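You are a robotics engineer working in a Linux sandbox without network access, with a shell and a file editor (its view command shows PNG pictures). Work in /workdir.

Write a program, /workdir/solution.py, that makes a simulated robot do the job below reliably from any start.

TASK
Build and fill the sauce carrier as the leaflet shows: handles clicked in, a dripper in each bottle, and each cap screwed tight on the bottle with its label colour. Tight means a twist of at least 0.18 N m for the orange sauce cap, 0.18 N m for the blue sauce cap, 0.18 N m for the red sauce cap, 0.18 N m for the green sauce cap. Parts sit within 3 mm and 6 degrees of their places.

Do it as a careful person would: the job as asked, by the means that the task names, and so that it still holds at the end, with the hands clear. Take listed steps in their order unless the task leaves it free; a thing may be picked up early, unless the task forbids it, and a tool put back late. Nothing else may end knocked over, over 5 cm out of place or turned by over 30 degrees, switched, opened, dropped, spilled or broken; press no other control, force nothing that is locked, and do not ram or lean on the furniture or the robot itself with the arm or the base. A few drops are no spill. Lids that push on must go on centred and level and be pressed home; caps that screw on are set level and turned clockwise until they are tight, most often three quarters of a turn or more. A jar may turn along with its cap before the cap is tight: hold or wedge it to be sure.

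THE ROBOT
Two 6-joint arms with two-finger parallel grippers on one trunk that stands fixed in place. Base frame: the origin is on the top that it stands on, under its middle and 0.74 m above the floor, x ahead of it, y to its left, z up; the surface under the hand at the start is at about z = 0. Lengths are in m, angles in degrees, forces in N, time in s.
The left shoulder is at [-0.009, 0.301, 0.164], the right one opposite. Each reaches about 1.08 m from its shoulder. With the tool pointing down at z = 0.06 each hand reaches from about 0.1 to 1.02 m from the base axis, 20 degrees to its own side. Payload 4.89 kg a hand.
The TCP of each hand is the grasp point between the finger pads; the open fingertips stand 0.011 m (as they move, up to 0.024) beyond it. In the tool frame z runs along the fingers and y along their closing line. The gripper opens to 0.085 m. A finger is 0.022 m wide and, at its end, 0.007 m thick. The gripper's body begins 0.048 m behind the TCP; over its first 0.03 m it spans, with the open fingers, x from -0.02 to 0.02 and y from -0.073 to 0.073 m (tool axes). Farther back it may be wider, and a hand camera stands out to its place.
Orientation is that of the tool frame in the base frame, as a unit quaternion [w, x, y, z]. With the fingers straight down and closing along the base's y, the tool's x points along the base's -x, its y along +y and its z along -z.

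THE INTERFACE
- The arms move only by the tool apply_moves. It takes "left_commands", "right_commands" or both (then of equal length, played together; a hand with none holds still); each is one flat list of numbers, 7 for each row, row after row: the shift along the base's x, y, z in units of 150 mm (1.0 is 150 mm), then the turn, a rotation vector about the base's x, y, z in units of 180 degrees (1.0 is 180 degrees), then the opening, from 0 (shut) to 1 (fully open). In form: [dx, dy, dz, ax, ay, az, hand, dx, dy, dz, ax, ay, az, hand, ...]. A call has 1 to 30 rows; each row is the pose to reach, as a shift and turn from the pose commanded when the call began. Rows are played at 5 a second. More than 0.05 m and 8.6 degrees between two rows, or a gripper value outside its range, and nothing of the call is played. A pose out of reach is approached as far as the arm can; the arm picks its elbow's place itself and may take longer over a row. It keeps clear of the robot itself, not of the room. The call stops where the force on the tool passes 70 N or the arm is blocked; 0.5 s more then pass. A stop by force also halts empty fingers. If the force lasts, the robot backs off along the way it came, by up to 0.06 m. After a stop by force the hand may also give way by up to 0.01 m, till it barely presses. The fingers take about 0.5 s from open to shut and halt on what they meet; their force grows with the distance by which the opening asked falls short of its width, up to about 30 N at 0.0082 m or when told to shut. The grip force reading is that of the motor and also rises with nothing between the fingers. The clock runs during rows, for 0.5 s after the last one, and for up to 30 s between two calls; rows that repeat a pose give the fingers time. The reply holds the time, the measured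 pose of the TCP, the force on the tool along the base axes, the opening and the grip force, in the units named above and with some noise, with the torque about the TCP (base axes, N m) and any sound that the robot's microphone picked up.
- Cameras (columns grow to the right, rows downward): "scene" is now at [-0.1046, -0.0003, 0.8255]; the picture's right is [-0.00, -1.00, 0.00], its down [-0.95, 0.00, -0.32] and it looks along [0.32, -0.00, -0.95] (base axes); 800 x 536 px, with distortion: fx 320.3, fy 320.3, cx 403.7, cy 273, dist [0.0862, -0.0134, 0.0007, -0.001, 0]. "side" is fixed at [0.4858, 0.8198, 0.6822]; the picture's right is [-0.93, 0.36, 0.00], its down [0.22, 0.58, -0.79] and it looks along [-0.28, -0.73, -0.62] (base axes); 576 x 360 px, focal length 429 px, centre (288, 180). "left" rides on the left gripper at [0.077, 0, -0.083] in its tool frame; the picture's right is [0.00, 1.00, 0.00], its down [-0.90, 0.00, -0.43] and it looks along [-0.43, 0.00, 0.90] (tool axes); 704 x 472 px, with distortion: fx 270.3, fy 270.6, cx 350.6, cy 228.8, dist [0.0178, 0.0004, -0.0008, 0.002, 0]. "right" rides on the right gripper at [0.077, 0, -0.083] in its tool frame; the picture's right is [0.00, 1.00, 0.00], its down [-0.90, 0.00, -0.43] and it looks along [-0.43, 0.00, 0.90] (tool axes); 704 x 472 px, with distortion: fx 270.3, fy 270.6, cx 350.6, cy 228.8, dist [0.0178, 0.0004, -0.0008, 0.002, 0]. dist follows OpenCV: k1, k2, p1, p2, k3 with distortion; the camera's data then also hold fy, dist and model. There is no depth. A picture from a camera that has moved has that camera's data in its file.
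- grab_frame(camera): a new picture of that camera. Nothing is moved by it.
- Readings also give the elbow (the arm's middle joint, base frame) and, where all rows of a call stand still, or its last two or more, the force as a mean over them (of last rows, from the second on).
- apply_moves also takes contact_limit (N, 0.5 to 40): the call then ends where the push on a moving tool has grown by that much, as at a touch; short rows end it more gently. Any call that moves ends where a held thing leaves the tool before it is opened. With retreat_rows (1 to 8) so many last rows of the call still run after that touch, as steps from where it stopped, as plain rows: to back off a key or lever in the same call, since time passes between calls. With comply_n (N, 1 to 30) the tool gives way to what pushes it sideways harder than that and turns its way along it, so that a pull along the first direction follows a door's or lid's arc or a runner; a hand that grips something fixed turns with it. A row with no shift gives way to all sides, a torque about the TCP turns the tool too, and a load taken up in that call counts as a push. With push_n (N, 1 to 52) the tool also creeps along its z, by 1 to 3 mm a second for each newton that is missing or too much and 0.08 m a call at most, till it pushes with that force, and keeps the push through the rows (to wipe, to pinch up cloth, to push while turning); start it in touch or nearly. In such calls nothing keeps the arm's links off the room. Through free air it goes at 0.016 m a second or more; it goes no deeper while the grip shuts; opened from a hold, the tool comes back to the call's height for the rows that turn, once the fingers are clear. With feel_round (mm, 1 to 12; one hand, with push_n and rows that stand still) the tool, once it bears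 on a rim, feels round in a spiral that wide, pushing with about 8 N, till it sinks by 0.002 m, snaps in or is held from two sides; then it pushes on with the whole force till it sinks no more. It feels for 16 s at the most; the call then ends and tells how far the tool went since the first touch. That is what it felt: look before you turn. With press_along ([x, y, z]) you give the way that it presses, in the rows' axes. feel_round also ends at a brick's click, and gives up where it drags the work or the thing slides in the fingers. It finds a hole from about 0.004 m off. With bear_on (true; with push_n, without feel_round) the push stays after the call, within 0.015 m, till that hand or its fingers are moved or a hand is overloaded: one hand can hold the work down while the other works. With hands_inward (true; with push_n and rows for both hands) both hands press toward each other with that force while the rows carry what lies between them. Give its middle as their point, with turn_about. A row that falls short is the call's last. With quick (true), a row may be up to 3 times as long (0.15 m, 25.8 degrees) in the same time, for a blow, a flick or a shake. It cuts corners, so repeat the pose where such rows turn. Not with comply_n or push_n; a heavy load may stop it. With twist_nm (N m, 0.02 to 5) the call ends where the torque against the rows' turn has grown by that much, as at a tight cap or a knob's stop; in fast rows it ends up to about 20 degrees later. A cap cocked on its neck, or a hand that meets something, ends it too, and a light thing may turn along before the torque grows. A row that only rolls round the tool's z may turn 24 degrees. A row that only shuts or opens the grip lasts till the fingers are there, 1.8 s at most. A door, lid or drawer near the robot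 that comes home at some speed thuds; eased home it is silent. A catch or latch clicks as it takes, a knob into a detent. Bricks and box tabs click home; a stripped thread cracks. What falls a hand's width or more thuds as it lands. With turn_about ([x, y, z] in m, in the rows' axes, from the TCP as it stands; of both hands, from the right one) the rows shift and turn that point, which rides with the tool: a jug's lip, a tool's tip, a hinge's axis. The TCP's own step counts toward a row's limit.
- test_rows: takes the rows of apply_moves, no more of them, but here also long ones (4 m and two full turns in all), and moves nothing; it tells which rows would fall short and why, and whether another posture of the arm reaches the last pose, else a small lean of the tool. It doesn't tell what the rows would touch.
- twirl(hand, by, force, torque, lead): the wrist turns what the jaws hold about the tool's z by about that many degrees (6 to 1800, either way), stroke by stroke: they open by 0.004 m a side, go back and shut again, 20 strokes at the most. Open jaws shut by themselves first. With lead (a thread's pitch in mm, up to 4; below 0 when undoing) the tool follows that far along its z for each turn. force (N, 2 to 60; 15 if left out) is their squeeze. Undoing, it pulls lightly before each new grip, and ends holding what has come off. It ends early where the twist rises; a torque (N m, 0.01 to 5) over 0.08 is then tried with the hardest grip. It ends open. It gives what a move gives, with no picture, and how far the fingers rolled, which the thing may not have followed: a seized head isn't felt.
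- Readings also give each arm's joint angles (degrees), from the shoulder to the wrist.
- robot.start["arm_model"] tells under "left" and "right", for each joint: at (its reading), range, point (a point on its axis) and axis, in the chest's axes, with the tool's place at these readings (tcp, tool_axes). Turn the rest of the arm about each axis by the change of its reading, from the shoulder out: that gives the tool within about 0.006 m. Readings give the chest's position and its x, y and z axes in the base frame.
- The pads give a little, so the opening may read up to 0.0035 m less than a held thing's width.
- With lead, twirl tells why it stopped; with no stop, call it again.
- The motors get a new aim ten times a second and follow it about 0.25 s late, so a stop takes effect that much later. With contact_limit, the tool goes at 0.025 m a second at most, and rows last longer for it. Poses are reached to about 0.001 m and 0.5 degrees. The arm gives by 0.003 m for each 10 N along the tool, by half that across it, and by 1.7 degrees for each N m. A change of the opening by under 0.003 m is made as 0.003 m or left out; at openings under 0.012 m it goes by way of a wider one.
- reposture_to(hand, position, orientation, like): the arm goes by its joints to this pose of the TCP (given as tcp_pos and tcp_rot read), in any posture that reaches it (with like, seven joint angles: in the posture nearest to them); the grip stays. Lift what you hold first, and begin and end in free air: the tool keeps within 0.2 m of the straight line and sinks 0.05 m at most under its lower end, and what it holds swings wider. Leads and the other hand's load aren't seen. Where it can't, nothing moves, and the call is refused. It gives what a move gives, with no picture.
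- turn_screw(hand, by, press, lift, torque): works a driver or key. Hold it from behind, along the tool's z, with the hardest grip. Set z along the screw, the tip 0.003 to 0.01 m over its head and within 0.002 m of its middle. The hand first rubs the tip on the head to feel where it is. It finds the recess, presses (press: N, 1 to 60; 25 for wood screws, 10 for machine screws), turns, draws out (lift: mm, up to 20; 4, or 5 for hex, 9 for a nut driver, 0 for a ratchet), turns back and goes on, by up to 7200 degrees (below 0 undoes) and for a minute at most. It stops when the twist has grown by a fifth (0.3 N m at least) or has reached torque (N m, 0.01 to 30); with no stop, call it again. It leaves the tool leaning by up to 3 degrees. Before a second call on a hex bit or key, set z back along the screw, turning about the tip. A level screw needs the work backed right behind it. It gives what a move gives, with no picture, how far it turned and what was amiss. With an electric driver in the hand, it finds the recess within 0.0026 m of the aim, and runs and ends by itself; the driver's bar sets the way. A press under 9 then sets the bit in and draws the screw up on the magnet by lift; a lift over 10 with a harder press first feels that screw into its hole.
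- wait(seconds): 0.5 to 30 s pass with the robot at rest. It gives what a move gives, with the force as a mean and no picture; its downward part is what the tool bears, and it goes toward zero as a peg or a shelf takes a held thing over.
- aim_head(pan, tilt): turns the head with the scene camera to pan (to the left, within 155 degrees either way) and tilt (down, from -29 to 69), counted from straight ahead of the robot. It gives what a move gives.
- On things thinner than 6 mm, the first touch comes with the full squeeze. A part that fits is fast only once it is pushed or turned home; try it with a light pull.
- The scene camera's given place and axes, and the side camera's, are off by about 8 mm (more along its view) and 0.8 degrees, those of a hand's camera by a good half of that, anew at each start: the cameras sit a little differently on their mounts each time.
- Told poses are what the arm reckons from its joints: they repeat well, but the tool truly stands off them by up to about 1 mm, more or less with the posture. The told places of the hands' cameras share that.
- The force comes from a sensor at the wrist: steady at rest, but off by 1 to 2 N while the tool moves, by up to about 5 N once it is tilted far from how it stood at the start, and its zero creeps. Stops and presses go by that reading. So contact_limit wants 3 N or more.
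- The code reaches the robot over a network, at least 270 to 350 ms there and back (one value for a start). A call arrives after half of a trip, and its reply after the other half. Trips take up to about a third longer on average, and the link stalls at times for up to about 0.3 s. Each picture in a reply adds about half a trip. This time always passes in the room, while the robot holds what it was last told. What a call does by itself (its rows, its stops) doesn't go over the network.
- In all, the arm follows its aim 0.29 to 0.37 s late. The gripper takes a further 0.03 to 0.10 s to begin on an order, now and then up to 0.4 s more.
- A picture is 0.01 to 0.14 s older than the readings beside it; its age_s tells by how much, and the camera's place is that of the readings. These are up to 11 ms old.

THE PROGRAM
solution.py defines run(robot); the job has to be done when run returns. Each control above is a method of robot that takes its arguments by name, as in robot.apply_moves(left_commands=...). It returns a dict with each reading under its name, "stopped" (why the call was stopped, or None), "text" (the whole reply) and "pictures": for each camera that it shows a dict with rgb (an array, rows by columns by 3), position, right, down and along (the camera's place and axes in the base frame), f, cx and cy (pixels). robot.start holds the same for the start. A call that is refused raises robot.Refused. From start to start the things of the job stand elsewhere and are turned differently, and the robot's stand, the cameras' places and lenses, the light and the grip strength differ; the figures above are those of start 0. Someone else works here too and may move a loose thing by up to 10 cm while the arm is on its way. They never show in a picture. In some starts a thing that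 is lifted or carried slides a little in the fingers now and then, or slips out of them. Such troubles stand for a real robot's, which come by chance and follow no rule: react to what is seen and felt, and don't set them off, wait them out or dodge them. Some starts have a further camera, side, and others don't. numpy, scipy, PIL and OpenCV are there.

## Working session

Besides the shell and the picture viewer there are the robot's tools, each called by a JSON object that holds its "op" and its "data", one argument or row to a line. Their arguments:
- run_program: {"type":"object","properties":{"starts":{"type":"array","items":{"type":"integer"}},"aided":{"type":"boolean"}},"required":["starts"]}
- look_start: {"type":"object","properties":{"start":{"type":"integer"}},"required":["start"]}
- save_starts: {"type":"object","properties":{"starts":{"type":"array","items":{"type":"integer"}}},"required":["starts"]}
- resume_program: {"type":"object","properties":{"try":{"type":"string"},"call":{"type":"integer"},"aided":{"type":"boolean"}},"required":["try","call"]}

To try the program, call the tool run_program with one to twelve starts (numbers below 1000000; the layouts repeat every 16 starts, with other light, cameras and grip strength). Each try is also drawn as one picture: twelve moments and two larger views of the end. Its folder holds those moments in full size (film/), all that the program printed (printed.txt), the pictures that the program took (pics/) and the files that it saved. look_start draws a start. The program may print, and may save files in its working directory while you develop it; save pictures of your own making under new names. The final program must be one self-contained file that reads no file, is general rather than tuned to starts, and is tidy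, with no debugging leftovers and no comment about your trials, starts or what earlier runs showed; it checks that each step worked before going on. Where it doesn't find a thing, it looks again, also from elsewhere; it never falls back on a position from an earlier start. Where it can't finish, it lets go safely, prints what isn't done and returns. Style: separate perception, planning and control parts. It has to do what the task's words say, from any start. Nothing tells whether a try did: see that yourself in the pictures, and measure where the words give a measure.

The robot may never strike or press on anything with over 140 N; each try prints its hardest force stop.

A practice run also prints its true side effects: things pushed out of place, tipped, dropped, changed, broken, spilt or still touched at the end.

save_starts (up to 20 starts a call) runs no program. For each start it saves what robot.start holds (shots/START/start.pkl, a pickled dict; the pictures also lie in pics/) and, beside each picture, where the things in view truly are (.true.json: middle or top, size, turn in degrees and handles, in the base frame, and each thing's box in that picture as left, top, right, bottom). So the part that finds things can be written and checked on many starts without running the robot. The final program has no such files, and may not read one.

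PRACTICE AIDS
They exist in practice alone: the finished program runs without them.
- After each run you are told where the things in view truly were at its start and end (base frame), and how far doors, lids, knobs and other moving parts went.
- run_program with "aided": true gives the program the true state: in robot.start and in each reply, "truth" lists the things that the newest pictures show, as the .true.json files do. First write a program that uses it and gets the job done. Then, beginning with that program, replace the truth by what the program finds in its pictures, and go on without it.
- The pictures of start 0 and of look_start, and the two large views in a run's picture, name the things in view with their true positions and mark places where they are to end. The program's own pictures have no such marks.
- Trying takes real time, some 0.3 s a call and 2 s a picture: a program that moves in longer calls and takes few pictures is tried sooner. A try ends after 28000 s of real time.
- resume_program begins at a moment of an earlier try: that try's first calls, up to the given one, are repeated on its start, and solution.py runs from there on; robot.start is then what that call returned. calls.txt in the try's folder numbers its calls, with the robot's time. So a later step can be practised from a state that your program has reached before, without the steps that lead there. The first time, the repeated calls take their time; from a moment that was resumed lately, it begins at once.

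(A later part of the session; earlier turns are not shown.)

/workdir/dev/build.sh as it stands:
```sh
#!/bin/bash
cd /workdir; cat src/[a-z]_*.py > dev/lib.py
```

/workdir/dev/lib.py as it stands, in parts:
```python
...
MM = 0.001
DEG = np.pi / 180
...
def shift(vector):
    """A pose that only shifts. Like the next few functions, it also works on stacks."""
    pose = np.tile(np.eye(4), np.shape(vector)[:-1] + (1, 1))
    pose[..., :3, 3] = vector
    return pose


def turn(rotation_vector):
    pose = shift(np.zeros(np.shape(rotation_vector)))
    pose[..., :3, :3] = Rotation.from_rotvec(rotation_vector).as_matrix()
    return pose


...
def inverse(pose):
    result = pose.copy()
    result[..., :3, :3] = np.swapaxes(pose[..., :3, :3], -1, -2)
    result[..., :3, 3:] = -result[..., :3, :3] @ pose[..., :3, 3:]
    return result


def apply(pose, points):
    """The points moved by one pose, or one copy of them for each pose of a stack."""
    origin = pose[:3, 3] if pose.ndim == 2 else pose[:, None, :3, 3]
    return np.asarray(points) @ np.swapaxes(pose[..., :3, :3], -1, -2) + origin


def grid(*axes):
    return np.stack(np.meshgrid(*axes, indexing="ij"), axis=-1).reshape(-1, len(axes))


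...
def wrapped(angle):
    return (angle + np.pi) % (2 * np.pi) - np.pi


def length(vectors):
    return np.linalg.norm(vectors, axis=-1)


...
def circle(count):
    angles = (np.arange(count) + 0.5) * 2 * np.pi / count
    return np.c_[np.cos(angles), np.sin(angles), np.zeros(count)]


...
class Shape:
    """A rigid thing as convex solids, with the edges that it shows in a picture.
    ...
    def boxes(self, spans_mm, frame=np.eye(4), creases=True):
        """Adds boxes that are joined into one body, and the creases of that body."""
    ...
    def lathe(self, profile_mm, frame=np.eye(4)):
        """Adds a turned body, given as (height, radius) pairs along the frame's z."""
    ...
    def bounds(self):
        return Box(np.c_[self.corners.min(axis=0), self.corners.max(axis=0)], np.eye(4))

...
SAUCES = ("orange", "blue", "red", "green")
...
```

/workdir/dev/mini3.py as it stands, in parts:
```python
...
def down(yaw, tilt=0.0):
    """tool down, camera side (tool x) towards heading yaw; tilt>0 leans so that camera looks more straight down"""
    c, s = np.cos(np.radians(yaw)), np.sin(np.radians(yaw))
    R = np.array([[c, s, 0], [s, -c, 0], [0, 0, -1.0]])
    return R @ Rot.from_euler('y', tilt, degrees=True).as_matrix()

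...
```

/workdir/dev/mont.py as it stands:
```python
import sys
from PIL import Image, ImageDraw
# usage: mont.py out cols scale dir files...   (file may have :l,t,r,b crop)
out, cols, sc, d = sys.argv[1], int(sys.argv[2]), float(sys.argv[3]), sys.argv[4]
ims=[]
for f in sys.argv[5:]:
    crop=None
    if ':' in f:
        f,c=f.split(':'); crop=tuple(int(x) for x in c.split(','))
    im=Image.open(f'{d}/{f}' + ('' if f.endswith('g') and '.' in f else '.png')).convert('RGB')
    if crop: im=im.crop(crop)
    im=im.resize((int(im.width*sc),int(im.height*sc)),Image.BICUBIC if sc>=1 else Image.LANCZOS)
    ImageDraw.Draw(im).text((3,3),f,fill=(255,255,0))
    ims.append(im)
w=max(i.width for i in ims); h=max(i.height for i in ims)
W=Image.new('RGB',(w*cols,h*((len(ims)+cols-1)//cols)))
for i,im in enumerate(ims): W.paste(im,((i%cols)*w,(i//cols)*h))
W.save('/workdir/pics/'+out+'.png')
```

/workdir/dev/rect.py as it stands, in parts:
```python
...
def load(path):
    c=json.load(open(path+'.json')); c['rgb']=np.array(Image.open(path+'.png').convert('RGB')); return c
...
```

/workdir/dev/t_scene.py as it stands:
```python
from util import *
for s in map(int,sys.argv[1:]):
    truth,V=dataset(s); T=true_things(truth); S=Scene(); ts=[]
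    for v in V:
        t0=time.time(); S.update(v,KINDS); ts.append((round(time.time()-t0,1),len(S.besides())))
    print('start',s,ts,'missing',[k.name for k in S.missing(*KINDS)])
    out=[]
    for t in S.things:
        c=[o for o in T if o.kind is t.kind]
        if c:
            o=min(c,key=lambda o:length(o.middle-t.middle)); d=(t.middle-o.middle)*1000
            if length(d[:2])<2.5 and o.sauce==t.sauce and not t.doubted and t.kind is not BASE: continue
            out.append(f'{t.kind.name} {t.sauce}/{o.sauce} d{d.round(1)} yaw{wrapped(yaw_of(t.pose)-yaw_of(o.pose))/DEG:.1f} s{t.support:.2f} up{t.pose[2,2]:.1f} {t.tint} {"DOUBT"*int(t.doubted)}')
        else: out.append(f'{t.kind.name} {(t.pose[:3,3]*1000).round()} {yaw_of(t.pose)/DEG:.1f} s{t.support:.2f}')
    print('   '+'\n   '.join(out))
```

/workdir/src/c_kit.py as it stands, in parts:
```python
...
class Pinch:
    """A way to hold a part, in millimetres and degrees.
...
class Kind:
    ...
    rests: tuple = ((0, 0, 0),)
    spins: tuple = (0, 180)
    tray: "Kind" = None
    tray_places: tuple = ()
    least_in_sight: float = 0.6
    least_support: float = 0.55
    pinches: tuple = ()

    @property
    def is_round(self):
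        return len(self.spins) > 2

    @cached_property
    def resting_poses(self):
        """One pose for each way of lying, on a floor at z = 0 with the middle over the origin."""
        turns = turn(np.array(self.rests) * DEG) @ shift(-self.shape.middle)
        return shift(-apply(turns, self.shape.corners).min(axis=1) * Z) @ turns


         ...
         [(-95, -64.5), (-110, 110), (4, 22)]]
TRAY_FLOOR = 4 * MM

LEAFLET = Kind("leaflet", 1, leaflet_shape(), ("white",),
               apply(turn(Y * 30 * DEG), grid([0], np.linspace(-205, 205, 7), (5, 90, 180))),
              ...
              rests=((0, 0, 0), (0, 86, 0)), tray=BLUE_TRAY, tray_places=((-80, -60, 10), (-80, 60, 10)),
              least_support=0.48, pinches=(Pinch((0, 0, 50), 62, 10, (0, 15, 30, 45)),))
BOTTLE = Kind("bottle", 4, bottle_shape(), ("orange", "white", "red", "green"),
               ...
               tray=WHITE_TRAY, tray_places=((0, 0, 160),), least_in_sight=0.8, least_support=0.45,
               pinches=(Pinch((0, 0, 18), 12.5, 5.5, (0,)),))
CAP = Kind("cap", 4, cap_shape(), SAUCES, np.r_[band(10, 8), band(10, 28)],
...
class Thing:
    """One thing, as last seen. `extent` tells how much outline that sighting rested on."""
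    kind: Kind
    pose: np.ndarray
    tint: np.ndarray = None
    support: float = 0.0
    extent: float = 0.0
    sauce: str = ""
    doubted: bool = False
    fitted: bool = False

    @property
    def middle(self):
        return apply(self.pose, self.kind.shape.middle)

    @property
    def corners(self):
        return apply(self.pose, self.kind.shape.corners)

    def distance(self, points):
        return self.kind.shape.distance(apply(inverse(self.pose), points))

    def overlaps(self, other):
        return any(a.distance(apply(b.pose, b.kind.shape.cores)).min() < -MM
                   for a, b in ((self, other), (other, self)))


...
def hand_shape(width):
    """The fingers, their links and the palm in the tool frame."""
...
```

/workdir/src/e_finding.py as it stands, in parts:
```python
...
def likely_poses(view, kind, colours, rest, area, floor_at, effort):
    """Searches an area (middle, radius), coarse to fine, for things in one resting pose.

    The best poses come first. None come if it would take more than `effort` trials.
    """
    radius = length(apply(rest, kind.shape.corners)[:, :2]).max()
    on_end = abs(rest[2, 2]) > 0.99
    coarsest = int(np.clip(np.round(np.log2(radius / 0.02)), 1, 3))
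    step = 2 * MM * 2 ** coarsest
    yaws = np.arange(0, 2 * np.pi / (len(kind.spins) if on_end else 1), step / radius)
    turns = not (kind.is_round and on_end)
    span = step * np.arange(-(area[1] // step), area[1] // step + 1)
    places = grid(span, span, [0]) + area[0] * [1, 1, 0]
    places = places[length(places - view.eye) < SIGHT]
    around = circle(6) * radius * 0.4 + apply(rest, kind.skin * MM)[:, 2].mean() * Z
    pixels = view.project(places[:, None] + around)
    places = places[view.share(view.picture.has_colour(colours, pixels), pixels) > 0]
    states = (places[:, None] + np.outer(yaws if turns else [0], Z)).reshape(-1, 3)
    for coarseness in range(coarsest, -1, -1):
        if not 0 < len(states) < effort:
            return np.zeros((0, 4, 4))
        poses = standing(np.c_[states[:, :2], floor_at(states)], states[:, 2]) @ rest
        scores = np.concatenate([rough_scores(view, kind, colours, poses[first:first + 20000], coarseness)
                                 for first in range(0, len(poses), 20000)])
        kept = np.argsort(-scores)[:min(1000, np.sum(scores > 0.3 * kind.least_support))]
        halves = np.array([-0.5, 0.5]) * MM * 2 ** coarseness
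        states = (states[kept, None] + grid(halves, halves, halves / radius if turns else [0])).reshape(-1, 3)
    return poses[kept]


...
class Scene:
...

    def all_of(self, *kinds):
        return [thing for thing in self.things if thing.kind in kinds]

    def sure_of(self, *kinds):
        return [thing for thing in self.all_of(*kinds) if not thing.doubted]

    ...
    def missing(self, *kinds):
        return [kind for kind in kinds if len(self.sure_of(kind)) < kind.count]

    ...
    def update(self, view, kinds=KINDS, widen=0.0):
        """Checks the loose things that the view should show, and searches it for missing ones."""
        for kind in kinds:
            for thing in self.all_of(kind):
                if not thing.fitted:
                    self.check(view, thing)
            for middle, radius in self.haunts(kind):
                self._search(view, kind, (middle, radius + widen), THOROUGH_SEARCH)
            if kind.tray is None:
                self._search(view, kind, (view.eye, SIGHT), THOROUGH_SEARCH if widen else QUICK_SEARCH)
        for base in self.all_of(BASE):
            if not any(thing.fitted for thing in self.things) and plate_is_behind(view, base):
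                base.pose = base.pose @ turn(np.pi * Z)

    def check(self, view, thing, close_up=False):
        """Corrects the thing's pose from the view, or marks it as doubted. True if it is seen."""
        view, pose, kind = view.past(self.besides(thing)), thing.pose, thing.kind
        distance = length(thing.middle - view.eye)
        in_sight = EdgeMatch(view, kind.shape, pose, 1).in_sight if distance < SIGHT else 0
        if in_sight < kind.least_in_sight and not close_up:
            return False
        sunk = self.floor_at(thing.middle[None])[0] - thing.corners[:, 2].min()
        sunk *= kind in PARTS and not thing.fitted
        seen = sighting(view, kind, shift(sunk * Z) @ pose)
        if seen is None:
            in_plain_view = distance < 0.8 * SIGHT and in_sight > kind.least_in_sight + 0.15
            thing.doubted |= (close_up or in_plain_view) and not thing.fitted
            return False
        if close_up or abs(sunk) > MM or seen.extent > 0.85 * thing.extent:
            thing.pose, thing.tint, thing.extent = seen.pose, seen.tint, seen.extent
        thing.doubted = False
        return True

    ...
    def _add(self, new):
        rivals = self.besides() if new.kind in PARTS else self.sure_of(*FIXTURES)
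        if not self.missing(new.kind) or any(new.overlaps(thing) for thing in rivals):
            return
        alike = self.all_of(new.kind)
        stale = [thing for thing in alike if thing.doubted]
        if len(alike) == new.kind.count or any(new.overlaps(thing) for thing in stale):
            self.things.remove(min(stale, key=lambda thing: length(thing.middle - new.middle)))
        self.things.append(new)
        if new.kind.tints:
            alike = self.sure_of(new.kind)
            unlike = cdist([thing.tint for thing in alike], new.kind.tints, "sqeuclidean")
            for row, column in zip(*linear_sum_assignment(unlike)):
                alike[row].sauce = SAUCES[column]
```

```bash
cd /workdir && python - <<'E'
p='/workdir/src/e_finding.py'; s=open(p).read()
s=s.replace("around = circle(6) * radius * 0.4 + apply","around = np.r_[0.2 * circle(4), 0.6 * circle(6)] * radius + apply")
s=s.replace('''        if new.kind.tints:
            alike = self.sure_of(new.kind)
            unlike = cdist([thing.tint for thing in alike], new.kind.tints, "sqeuclidean")
            for row, column in zip(*linear_sum_assignment(unlike)):
                alike[row].sauce = SAUCES[column]
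''','''        self._tell_sauces_apart(new.kind)

    def _tell_sauces_apart(self, kind):
        things = self.sure_of(kind)
        if kind.tints and things:
            unlike = cdist([thing.tint for thing in things], kind.tints, "sqeuclidean")
            for row, column in zip(*linear_sum_assignment(unlike)):
                things[row].sauce = SAUCES[column]
''')
s=s.replace('''                    self.check(view, thing)
''','''                    self.check(view, thing)
            self._tell_sauces_apart(kind)
''')
open(p,'w').write(s)
E
dev/build.sh; cd dev; (python t_scene.py 0 2 3 > /tmp/a.txt &  python t_scene.py 8 9 14 > /tmp/b.txt; wait); cat /tmp/a.txt /tmp/b.txt | grep -v -E "tray \[|leaflet \[|cap blue"
```

```text
start 0 [(3.2, 1), (3.6, 1), (3.7, 3), (2.5, 10), (3.2, 12), (6.0, 13), (2.9, 14)] missing ['bottle', 'handle', 'slat', 'divider', 'dripper']
   base / d[ 1.5 -0.7  0. ] yaw-0.6 s0.79 up1.0 [0.25 0.18] 
   dripper / d[ 0.2 -0.5  0. ] yaw90.0 s0.51 up1.0 [0.02 0.05] DOUBT
start 2 [(3.7, 1), (3.5, 1), (3.6, 4), (2.6, 13), (4.7, 11), (1.4, 16), (0.3, 16)] missing ['handle', 'slat', 'divider']
   base / d[-0.9  0.4  0. ] yaw0.3 s0.79 up1.0 [0.27 0.24] 
start 3 [(3.6, 1), (3.6, 1), (3.3, 4), (4.2, 10), (5.3, 12), (6.1, 14), (3.3, 15)] missing ['handle', 'slat', 'divider', 'dripper']
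   base / d[-0.9  0.8  0. ] yaw0.6 s0.74 up1.0 [0.28 0.21] 
start 8 [(3.6, 2), (3.0, 2), (3.0, 5), (1.7, 12), (4.7, 14), (2.9, 15), (0.3, 16)] missing ['handle', 'slat', 'divider']
   base / d[-0.7  1.3 -0. ] yaw-0.5 s0.79 up1.0 [0.2  0.17] 
start 9 [(3.9, 1), (3.5, 1), (3.5, 4), (1.6, 11), (1.1, 13), (1.0, 16), (0.3, 16)] missing ['handle', 'slat', 'divider']
   base / d[-0.4  0.2  0. ] yaw-0.2 s0.81 up1.0 [0.27 0.23] 
start 14 [(4.1, 2), (3.2, 2), (3.4, 3), (2.7, 11), (5.6, 12), (5.1, 15), (0.3, 16)] missing ['handle', 'slat', 'divider']
   base / d[1.5 1.1 0. ] yaw0.0 s0.79 up1.0 [0.23 0.16] 
```

```bash
cd /workdir && python - <<'E'
p='/workdir/src/e_finding.py'; s=open(p).read()
s=s.replace('''        if not self.missing(new.kind) or any(new.overlaps(thing) for thing in rivals):
''','''        rivals = [thing for thing in rivals if not (new.upright and thing.kind is new.kind.tray)]
        if not self.missing(new.kind) or any(new.overlaps(thing) for thing in rivals):
''')
open(p,'w').write(s)
p='/workdir/src/c_kit.py'; s=open(p).read()
s=s.replace('''    @property
    def middle(self):
        return apply(self.pose''','''    @property
    def upright(self):
        return self.pose[2, 2] > 0.99

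    @property
    def middle(self):
        return apply(self.pose''')
open(p,'w').write(s)
E
dev/build.sh; cd dev; (python t_scene.py 0 2 3 > /tmp/a.txt &  python t_scene.py 8 9 14 > /tmp/b.txt; wait); cat /tmp/a.txt /tmp/b.txt | grep -v -E "tray \[|leaflet \[|cap blue|base /"
```

```text
start 0 [(3.6, 6), (3.1, 8), (3.4, 10), (3.0, 17), (3.9, 19), (6.2, 20), (3.0, 21)] missing ['bottle', 'dripper']
   dripper / d[ 0.2 -0.5  0. ] yaw90.0 s0.51 up1.0 [0.02 0.05] DOUBT
start 2 [(3.4, 6), (2.9, 8), (2.9, 11), (2.9, 20), (5.1, 18), (1.5, 23), (0.3, 23)] missing []
   slat / d[-4.9  0.5 -0.5] yaw178.5 s0.53 up1.0 [0.32 0.44] 
start 3 [(3.3, 6), (3.1, 8), (2.9, 11), (4.6, 17), (5.5, 19), (6.5, 21), (3.4, 22)] missing ['dripper']
   slat / d[-4.8  0.2 -0.5] yaw177.9 s0.60 up1.0 [0.34 0.43] 
start 8 [(3.7, 7), (2.5, 9), (2.7, 12), (2.0, 19), (5.9, 21), (3.2, 22), (0.3, 23)] missing []
   slat / d[-5.9  0.9 -0.5] yaw179.1 s0.66 up1.0 [0.31 0.44] 
start 9 [(3.8, 6), (2.8, 8), (2.8, 11), (1.9, 18), (1.2, 20), (1.1, 23), (0.4, 23)] missing []
start 14 [(4.1, 6), (2.9, 9), (3.0, 10), (2.9, 18), (6.2, 19), (5.9, 22), (0.3, 23)] missing []
```

```bash
cd /workdir && cat > src/f_arm.py <<'E'


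# ======================================================================================
# Planning: the arms and the room that they need
# ======================================================================================

TOOL_DOWN = turn(Y * np.pi)
CRUISE = 0.42
BERTH = 0.02
TRAVEL_WEIGHTS = np.array([0.6, 1, 1, 0.33, 0.33, 0.2])

# A capsule is a row of seven numbers: two end points and a radius.
CAMERA_POLE = np.array([[0, 0, 0, 0, 0, 0.075, 0.058], [-0.1, 0, 0.11, 0.055, 0, 0.11, 0.033],
                        [-0.01, 0, 0.12, -0.17, 0, 0.85, 0.03]])


class Linkage:
    """One arm, elbow up and wrist outward.

    A posture is the arm's heading, the reach and height of the wrist from the shoulder, and the
    tool's pitch, roll and spin from straight down. The methods take and give stacks of them.
    """

    UPPER_ARM, FOREARM, OFFSET, WRIST, TOOL = 0.425, 0.392, 0.134, 0.1, 0.242
    LOW = np.array([-168 * DEG, 0.06, -0.1, -100 * DEG, -72 * DEG, -172 * DEG])
    HIGH = np.array([168 * DEG, 0.92, 0.47, 100 * DEG, 72 * DEG, 172 * DEG])
    COLUMN, HOUSING, UPPER, ELBOW, LOWER = range(5)

    def __init__(self, shoulder):
        self.shoulder = np.asarray(shoulder, float)
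        self.outward = np.sign(shoulder[1])

    def _angles(self, postures):
        """The upper arm's angle from upright, and the elbow's bend."""
        reach, height, pitch = postures.T[1:4]
        out, up = reach - self.WRIST * np.cos(pitch), height + self.WRIST * np.sin(pitch)
        excess = out ** 2 + up ** 2 - self.UPPER_ARM ** 2 - self.FOREARM ** 2
        bend = np.arccos(np.clip(excess / (2 * self.UPPER_ARM * self.FOREARM), -1, 1))
        lead = np.arctan2(self.FOREARM * np.sin(bend), self.UPPER_ARM + self.FOREARM * np.cos(bend))
        return np.arctan2(out, up) - lead, bend

    def _wrists(self, postures):
        heading, reach, height = postures.T[:3, :, None]
        ahead = np.cos(heading) * X + np.sin(heading) * Y
        aside = self.outward * np.cross(ahead, Z)
        return self.shoulder + reach * ahead + self.OFFSET * aside + height * Z, ahead, aside

    def poses(self, postures):
        turned = Rotation.from_rotvec(postures[:, :1] * Z) * Rotation.from_euler("YXZ", postures[:, 3:])
        return shift(self._wrists(postures)[0]) @ turn(turned.as_rotvec()) @ TOOL_DOWN @ shift(self.TOOL * Z)

    def postures(self, poses):
        """The nearest posture for each tool pose; `allows` tells whether it is a real one."""
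        x, y, z = (poses[:, :3, 3] - self.TOOL * poses[:, :3, 2] - self.shoulder).T
        reach = np.sqrt(np.maximum(x * x + y * y - self.OFFSET ** 2, 0))
        heading = wrapped(np.arctan2(y, x) + self.outward * np.arctan2(self.OFFSET, reach))
        local = turn(-heading[:, None] * Z) @ poses @ TOOL_DOWN
        return np.c_[heading, reach, z, np.arctan2(local[:, 0, 2], local[:, 2, 2]),
                     np.arcsin(np.clip(-local[:, 1, 2], -1, 1)), np.arctan2(local[:, 1, 0], local[:, 1, 1])]

    def allows(self, postures):
        upper, bend = self._angles(postures)
        wrist_bend = upper + bend - postures[:, 3]
        return (np.all((postures >= self.LOW) & (postures <= self.HIGH), axis=1)
                & (np.abs(upper) < 90 * DEG) & (bend > 20 * DEG) & (bend < 160 * DEG)
                & (wrist_bend > -60 * DEG) & (wrist_bend < 265 * DEG))

    def capsules(self, postures):
        """Column, shoulder housing, upper arm, elbow, forearm and three wrist links, by posture."""
        wrist, ahead, aside = self._wrists(postures)
        upper, pitch = self._angles(postures)[0][:, None], postures[:, 3:4]
        shoulder, tool = self.shoulder + 0 * wrist, self.poses(postures)[:, :3, 2]
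        elbow = shoulder + self.UPPER_ARM * (np.sin(upper) * ahead + np.cos(upper) * Z)
        knuckle = wrist - self.WRIST * (np.cos(pitch) * ahead - np.sin(pitch) * Z)
        links = [(shoulder - 0.16 * Z, shoulder + 0.02 * Z, 0.063),
                 (shoulder + 0.038 * aside, shoulder + 0.158 * aside, 0.06),
                 (shoulder + 0.138 * aside, elbow + 0.138 * aside, 0.05),
                 (elbow + 0.027 * aside, elbow + 0.147 * aside, 0.055),
                 (elbow + 0.007 * aside, knuckle - 0.127 * aside, 0.04),
                 (knuckle - 0.147 * aside, knuckle, 0.041), (knuckle, wrist, 0.043),
                 (wrist - 0.02 * tool, wrist + 0.15 * tool, 0.041)]
        return np.stack([np.c_[start, end, np.full(len(end), radius)] for start, end, radius in links], axis=1)


def beads(capsules, count):
    """Spheres (x, y, z, radius) along capsules; the capsules' axis of the array becomes theirs."""
    first, last = capsules[..., [0, 1, 2, 6]], capsules[..., 3:]
    return np.concatenate(list(np.linspace(first, last, count)), axis=-2)


def capsule_gaps(spheres, capsules):
    """By posture, the least gap between any of its spheres and any of its capsules."""
    axes = capsules[..., None, :, 3:6] - capsules[..., None, :, :3]
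    offsets = spheres[..., None, :3] - capsules[..., None, :, :3]
    along = np.clip(np.sum(offsets * axes, axis=-1) / np.sum(axes * axes, axis=-1), 0, 1)
    gaps = length(offsets - along[..., None] * axes) - spheres[..., 3:] - capsules[..., None, :, 6]
    return gaps.min(axis=(1, 2))


def shape_of(capsules):
    shape = Shape()
    for capsule in capsules:
        axis, radius = capsule[3:6] - capsule[:3], capsule[6] / MM
        frame = shift(capsule[:3]) @ turn(Rotation.align_vectors([axis], [Z])[0].as_rotvec())
        shape.lathe([(-0.7 * radius, radius), (length(axis) / MM + 0.7 * radius, radius)], frame)
    return shape


@lru_cache(maxsize=None)
def hand_spheres(width):
    """Spheres that fill the fingers, the palm and the camera's housings, in the tool frame."""
    spheres = []
    for box in hand_shape(width).solids + CAMERA_HOUSINGS.solids:
        size = box.high - box.low
        counts = np.ceil(size / np.clip(1.4 * size.min(), 0.008, 0.021)).astype(int)
        middles = box.low + (grid(*map(np.arange, counts)) + 0.5) * size / counts
        spheres.append(np.c_[middles, np.full(len(middles), 0.39 * length(size / counts))])
    return np.vstack(spheres)


@dataclass
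class Room:
    """What one arm has to keep clear of: things, capsules, and the planes round its work."""
    linkage: Linkage
    things: list
    capsules: np.ndarray
    floor: float
    wall: float
    ceiling = 0.68
    robot_berth = 0.031

    def gaps_to_things(self, spheres):
        gaps = np.full(spheres.shape[:-1], 2 * BERTH)
        for thing in self.things:
            shape = thing.kind.shape
            extent = length(shape.bounds.high - shape.middle)
            near = length(spheres[..., :3] - thing.middle) - spheres[..., 3] < extent + gaps
            local = apply(inverse(thing.pose), spheres[near, :3])
            nearer = shape.bounds.distance(local) - spheres[near, 3] < gaps[near]
            near[near] = nearer
            if nearer.any():
                gaps[near] = np.minimum(gaps[near], shape.distance(local[nearer]) - spheres[near, 3])
        return gaps.min(axis=-1)

    def clearance(self, postures, width, load=np.zeros((0, 3))):
        """By posture, the least gap round the arm, the hand and the points of its load."""
        result = np.full(len(postures), -1.0)
        allowed = self.linkage.allows(postures)
        if not allowed.any():
            return result
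        own, poses = self.linkage.capsules(postures[allowed]), self.linkage.poses(postures[allowed])
        held = np.r_[hand_spheres(round(width, 3)), np.c_[load, np.zeros(len(load))]]
        hand = np.dstack([apply(poses, held[:, :3]), np.tile(held[:, 3], (len(poses), 1))])
        front = np.hstack([hand, beads(own[:, Linkage.LOWER + 1:], 5)])
        moving = np.hstack([front, beads(own[:, Linkage.UPPER:Linkage.LOWER + 1], 9)])
        x, _, z, radius = np.moveaxis(front, -1, 0)
        planes = np.min([z - self.floor, self.wall - x, self.ceiling - z] - radius, axis=(0, 2))
        robot = np.min([capsule_gaps(moving, self.capsules), capsule_gaps(front, own[:, :Linkage.ELBOW]),
                        capsule_gaps(hand, own[:, [Linkage.LOWER]]) + 0.01], axis=0)
        things = self.gaps_to_things(np.hstack([moving, beads(own[:, [Linkage.HOUSING]], 4)]))
        result[allowed] = np.min([planes, things, 3 * (robot - self.robot_berth)], axis=0)
        return result

    def free_headings(self, posture):
        """The range that the arm can swing through before its shoulder housing nears a thing."""
        ends = []
        for limit in Linkage.LOW[0], Linkage.HIGH[0]:
            sweep = np.linspace(posture, np.r_[limit, posture[1:]], 80)
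            gaps = self.gaps_to_things(beads(self.linkage.capsules(sweep)[:, [Linkage.HOUSING]], 4))
            ends.append(sweep[np.cumprod(gaps >= min(gaps[0], 0.6 * BERTH)).sum() - 1, 0])
        return ends

    def _waypoints(self, ends, count=160):
        """Postures to pass through: above both ends of a way, and scattered round them."""
        above = [np.r_[end[:2], height, end[3:5] * level, end[5]] for end in ends for level in (1, 0)
                 for height in (end[2] + 0.04, (end[2] + CRUISE) / 2, CRUISE)]
        low, high = ends.min(axis=0) - 0.7, ends.max(axis=0) + 0.7
        low[1:5], high[1:5] = (0.22, 0.3, 0, 0), (0.65, CRUISE + 0.01, 0, 0)
        return np.r_[np.unique(np.round(above, 3), axis=0), np.random.default_rng(0).uniform(low, high, (count, 6))]

    def route(self, start, goal, width, load=np.zeros((0, 3))):
        """The postures to go through from start to goal, or None if no free way is found.

        The way keeps a full berth, but for its ends, which may be in tight places.
        """
        ends = np.array([start, goal])
        end_gaps = self.clearance(ends, width, load)
        extra = self._waypoints(ends)
        nodes = np.r_[ends, extra[self.clearance(extra, width, load) > min(BERTH, end_gaps.max())]]

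        @lru_cache(maxsize=None)
        def is_free(a, b):
            way = np.linspace(nodes[a], nodes[b], int(costs[a, b] / 0.014))
            from_ends = cdist(way * TRAVEL_WEIGHTS, ends * TRAVEL_WEIGHTS)
            needed = np.minimum((end_gaps - 1.5 * MM + np.maximum(from_ends - 0.06, 0) / 6).min(axis=1), BERTH)
            return all(np.all(self.clearance(way[first::4], width, load) >= needed[first::4])
                       for first in (2, 0, 1, 3))

        costs = cdist(nodes * TRAVEL_WEIGHTS, nodes * TRAVEL_WEIGHTS) + 0.1
        for _ in range(500):
            totals, previous = dijkstra(costs, indices=1, return_predecessors=True)
            if np.isinf(totals[0]):
                break
            path = [0]
            while path[-1] != 1:
                path.append(previous[path[-1]])
            blocked = next((leg for leg in zip(path, path[1:]) if not is_free(*sorted(leg))), None)
            if blocked is None:
                return nodes[path[1:]]
            costs[blocked] = costs[blocked[::-1]] = 0
        return None
E
python - <<'E'
p='/workdir/src/c_kit.py'; s=open(p).read()
s=s.rstrip()+'''
CAMERA_HOUSINGS = Shape().boxes([[(60, 98), (-21, 21), (-120, -78)], [(-55, -33), (-20, 20), (-125, -80)]],
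                                creases=False)
FULLY_OPEN = 0.085
'''
s=s.replace('''    doubted: bool = False
    fitted: bool = False
''','''    doubted: bool = False
    state: str = LOOSE
''').replace("TRAY_FLOOR = 4 * MM\n",'TRAY_FLOOR = 4 * MM\nLOOSE, HELD, FITTED = "loose", "held", "fitted"\n')
s=s.replace("Pinch((0, 0, 50), 62, 10, (0, 15, 30, 45))","Pinch((0, 0, 52), 62, 9, (0, 15, 30, 45, 60))").replace("Pinch((0, 0, 18), 12.5, 5.5, (0,))","Pinch((0, 0, 18), 12.5, 6.2, (0,)), Pinch((0, 0, 11), 20.2, 4, (15, 30, 45, 60, 75))")
open(p,'w').write(s)
p='/workdir/src/e_finding.py'; s=open(p).read()
s=s.replace("if not thing.fitted:","if thing.state == LOOSE:").replace("and not thing.fitted","and thing.state == LOOSE").replace("not any(thing.fitted for thing in self.things)","not self.fitted")
s=s.replace('''    def all_of(self, *kinds):''','''    @property
    def fitted(self):
        return [thing for thing in self.things if thing.state == FITTED]

    def all_of(self, *kinds):''')
open(p,'w').write(s)
E
python dev/mont.py v 2 2.5 shots 4/pics/000_scene.png:440,130,640,330 20/pics/000_scene.png:440,130,640,330 2>&1 | tail -1; ls shots/4 shots/4/pics | head -20; grep -A17 "start 4 " truth16.txt | grep -E "dripper|cap|bottle"
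```

```text
shots/4:
pics
start.pkl

shots/4/pics:
000_left.json
000_left.png
000_left.true.json
000_right.json
000_right.png
000_right.true.json
000_scene.json
000_scene.png
000_scene.true.json
000_side.json
000_side.png
000_side.true.json
   comeback sauce bottle [0.25, -0.36, 0.075] [0.046, 0.046, 0.142] -90.0 0 
   green tomato sauce bottle [0.32, -0.36, 0.075] [0.046, 0.046, 0.142] -90.0 0 
   hot pepper sauce bottle [0.369, -0.212, 0.027] [0.046, 0.046, 0.142] 108.0 90 
   ranch sauce bottle [0.39, -0.36, 0.075] [0.046, 0.046, 0.142] -90.0 0 
   white dripper [0.18, -0.21, 0.015] [0.02, 0.02, 0.022] -90.0 0 
   white dripper [0.25, -0.21, 0.015] [0.02, 0.02, 0.022] -90.0 0 
   white dripper [0.301, -0.176, 0.015] [0.02, 0.02, 0.022] -125.0 0 
   white dripper [0.39, -0.179, 0.014] [0.02, 0.02, 0.022] 53.0 108 
```

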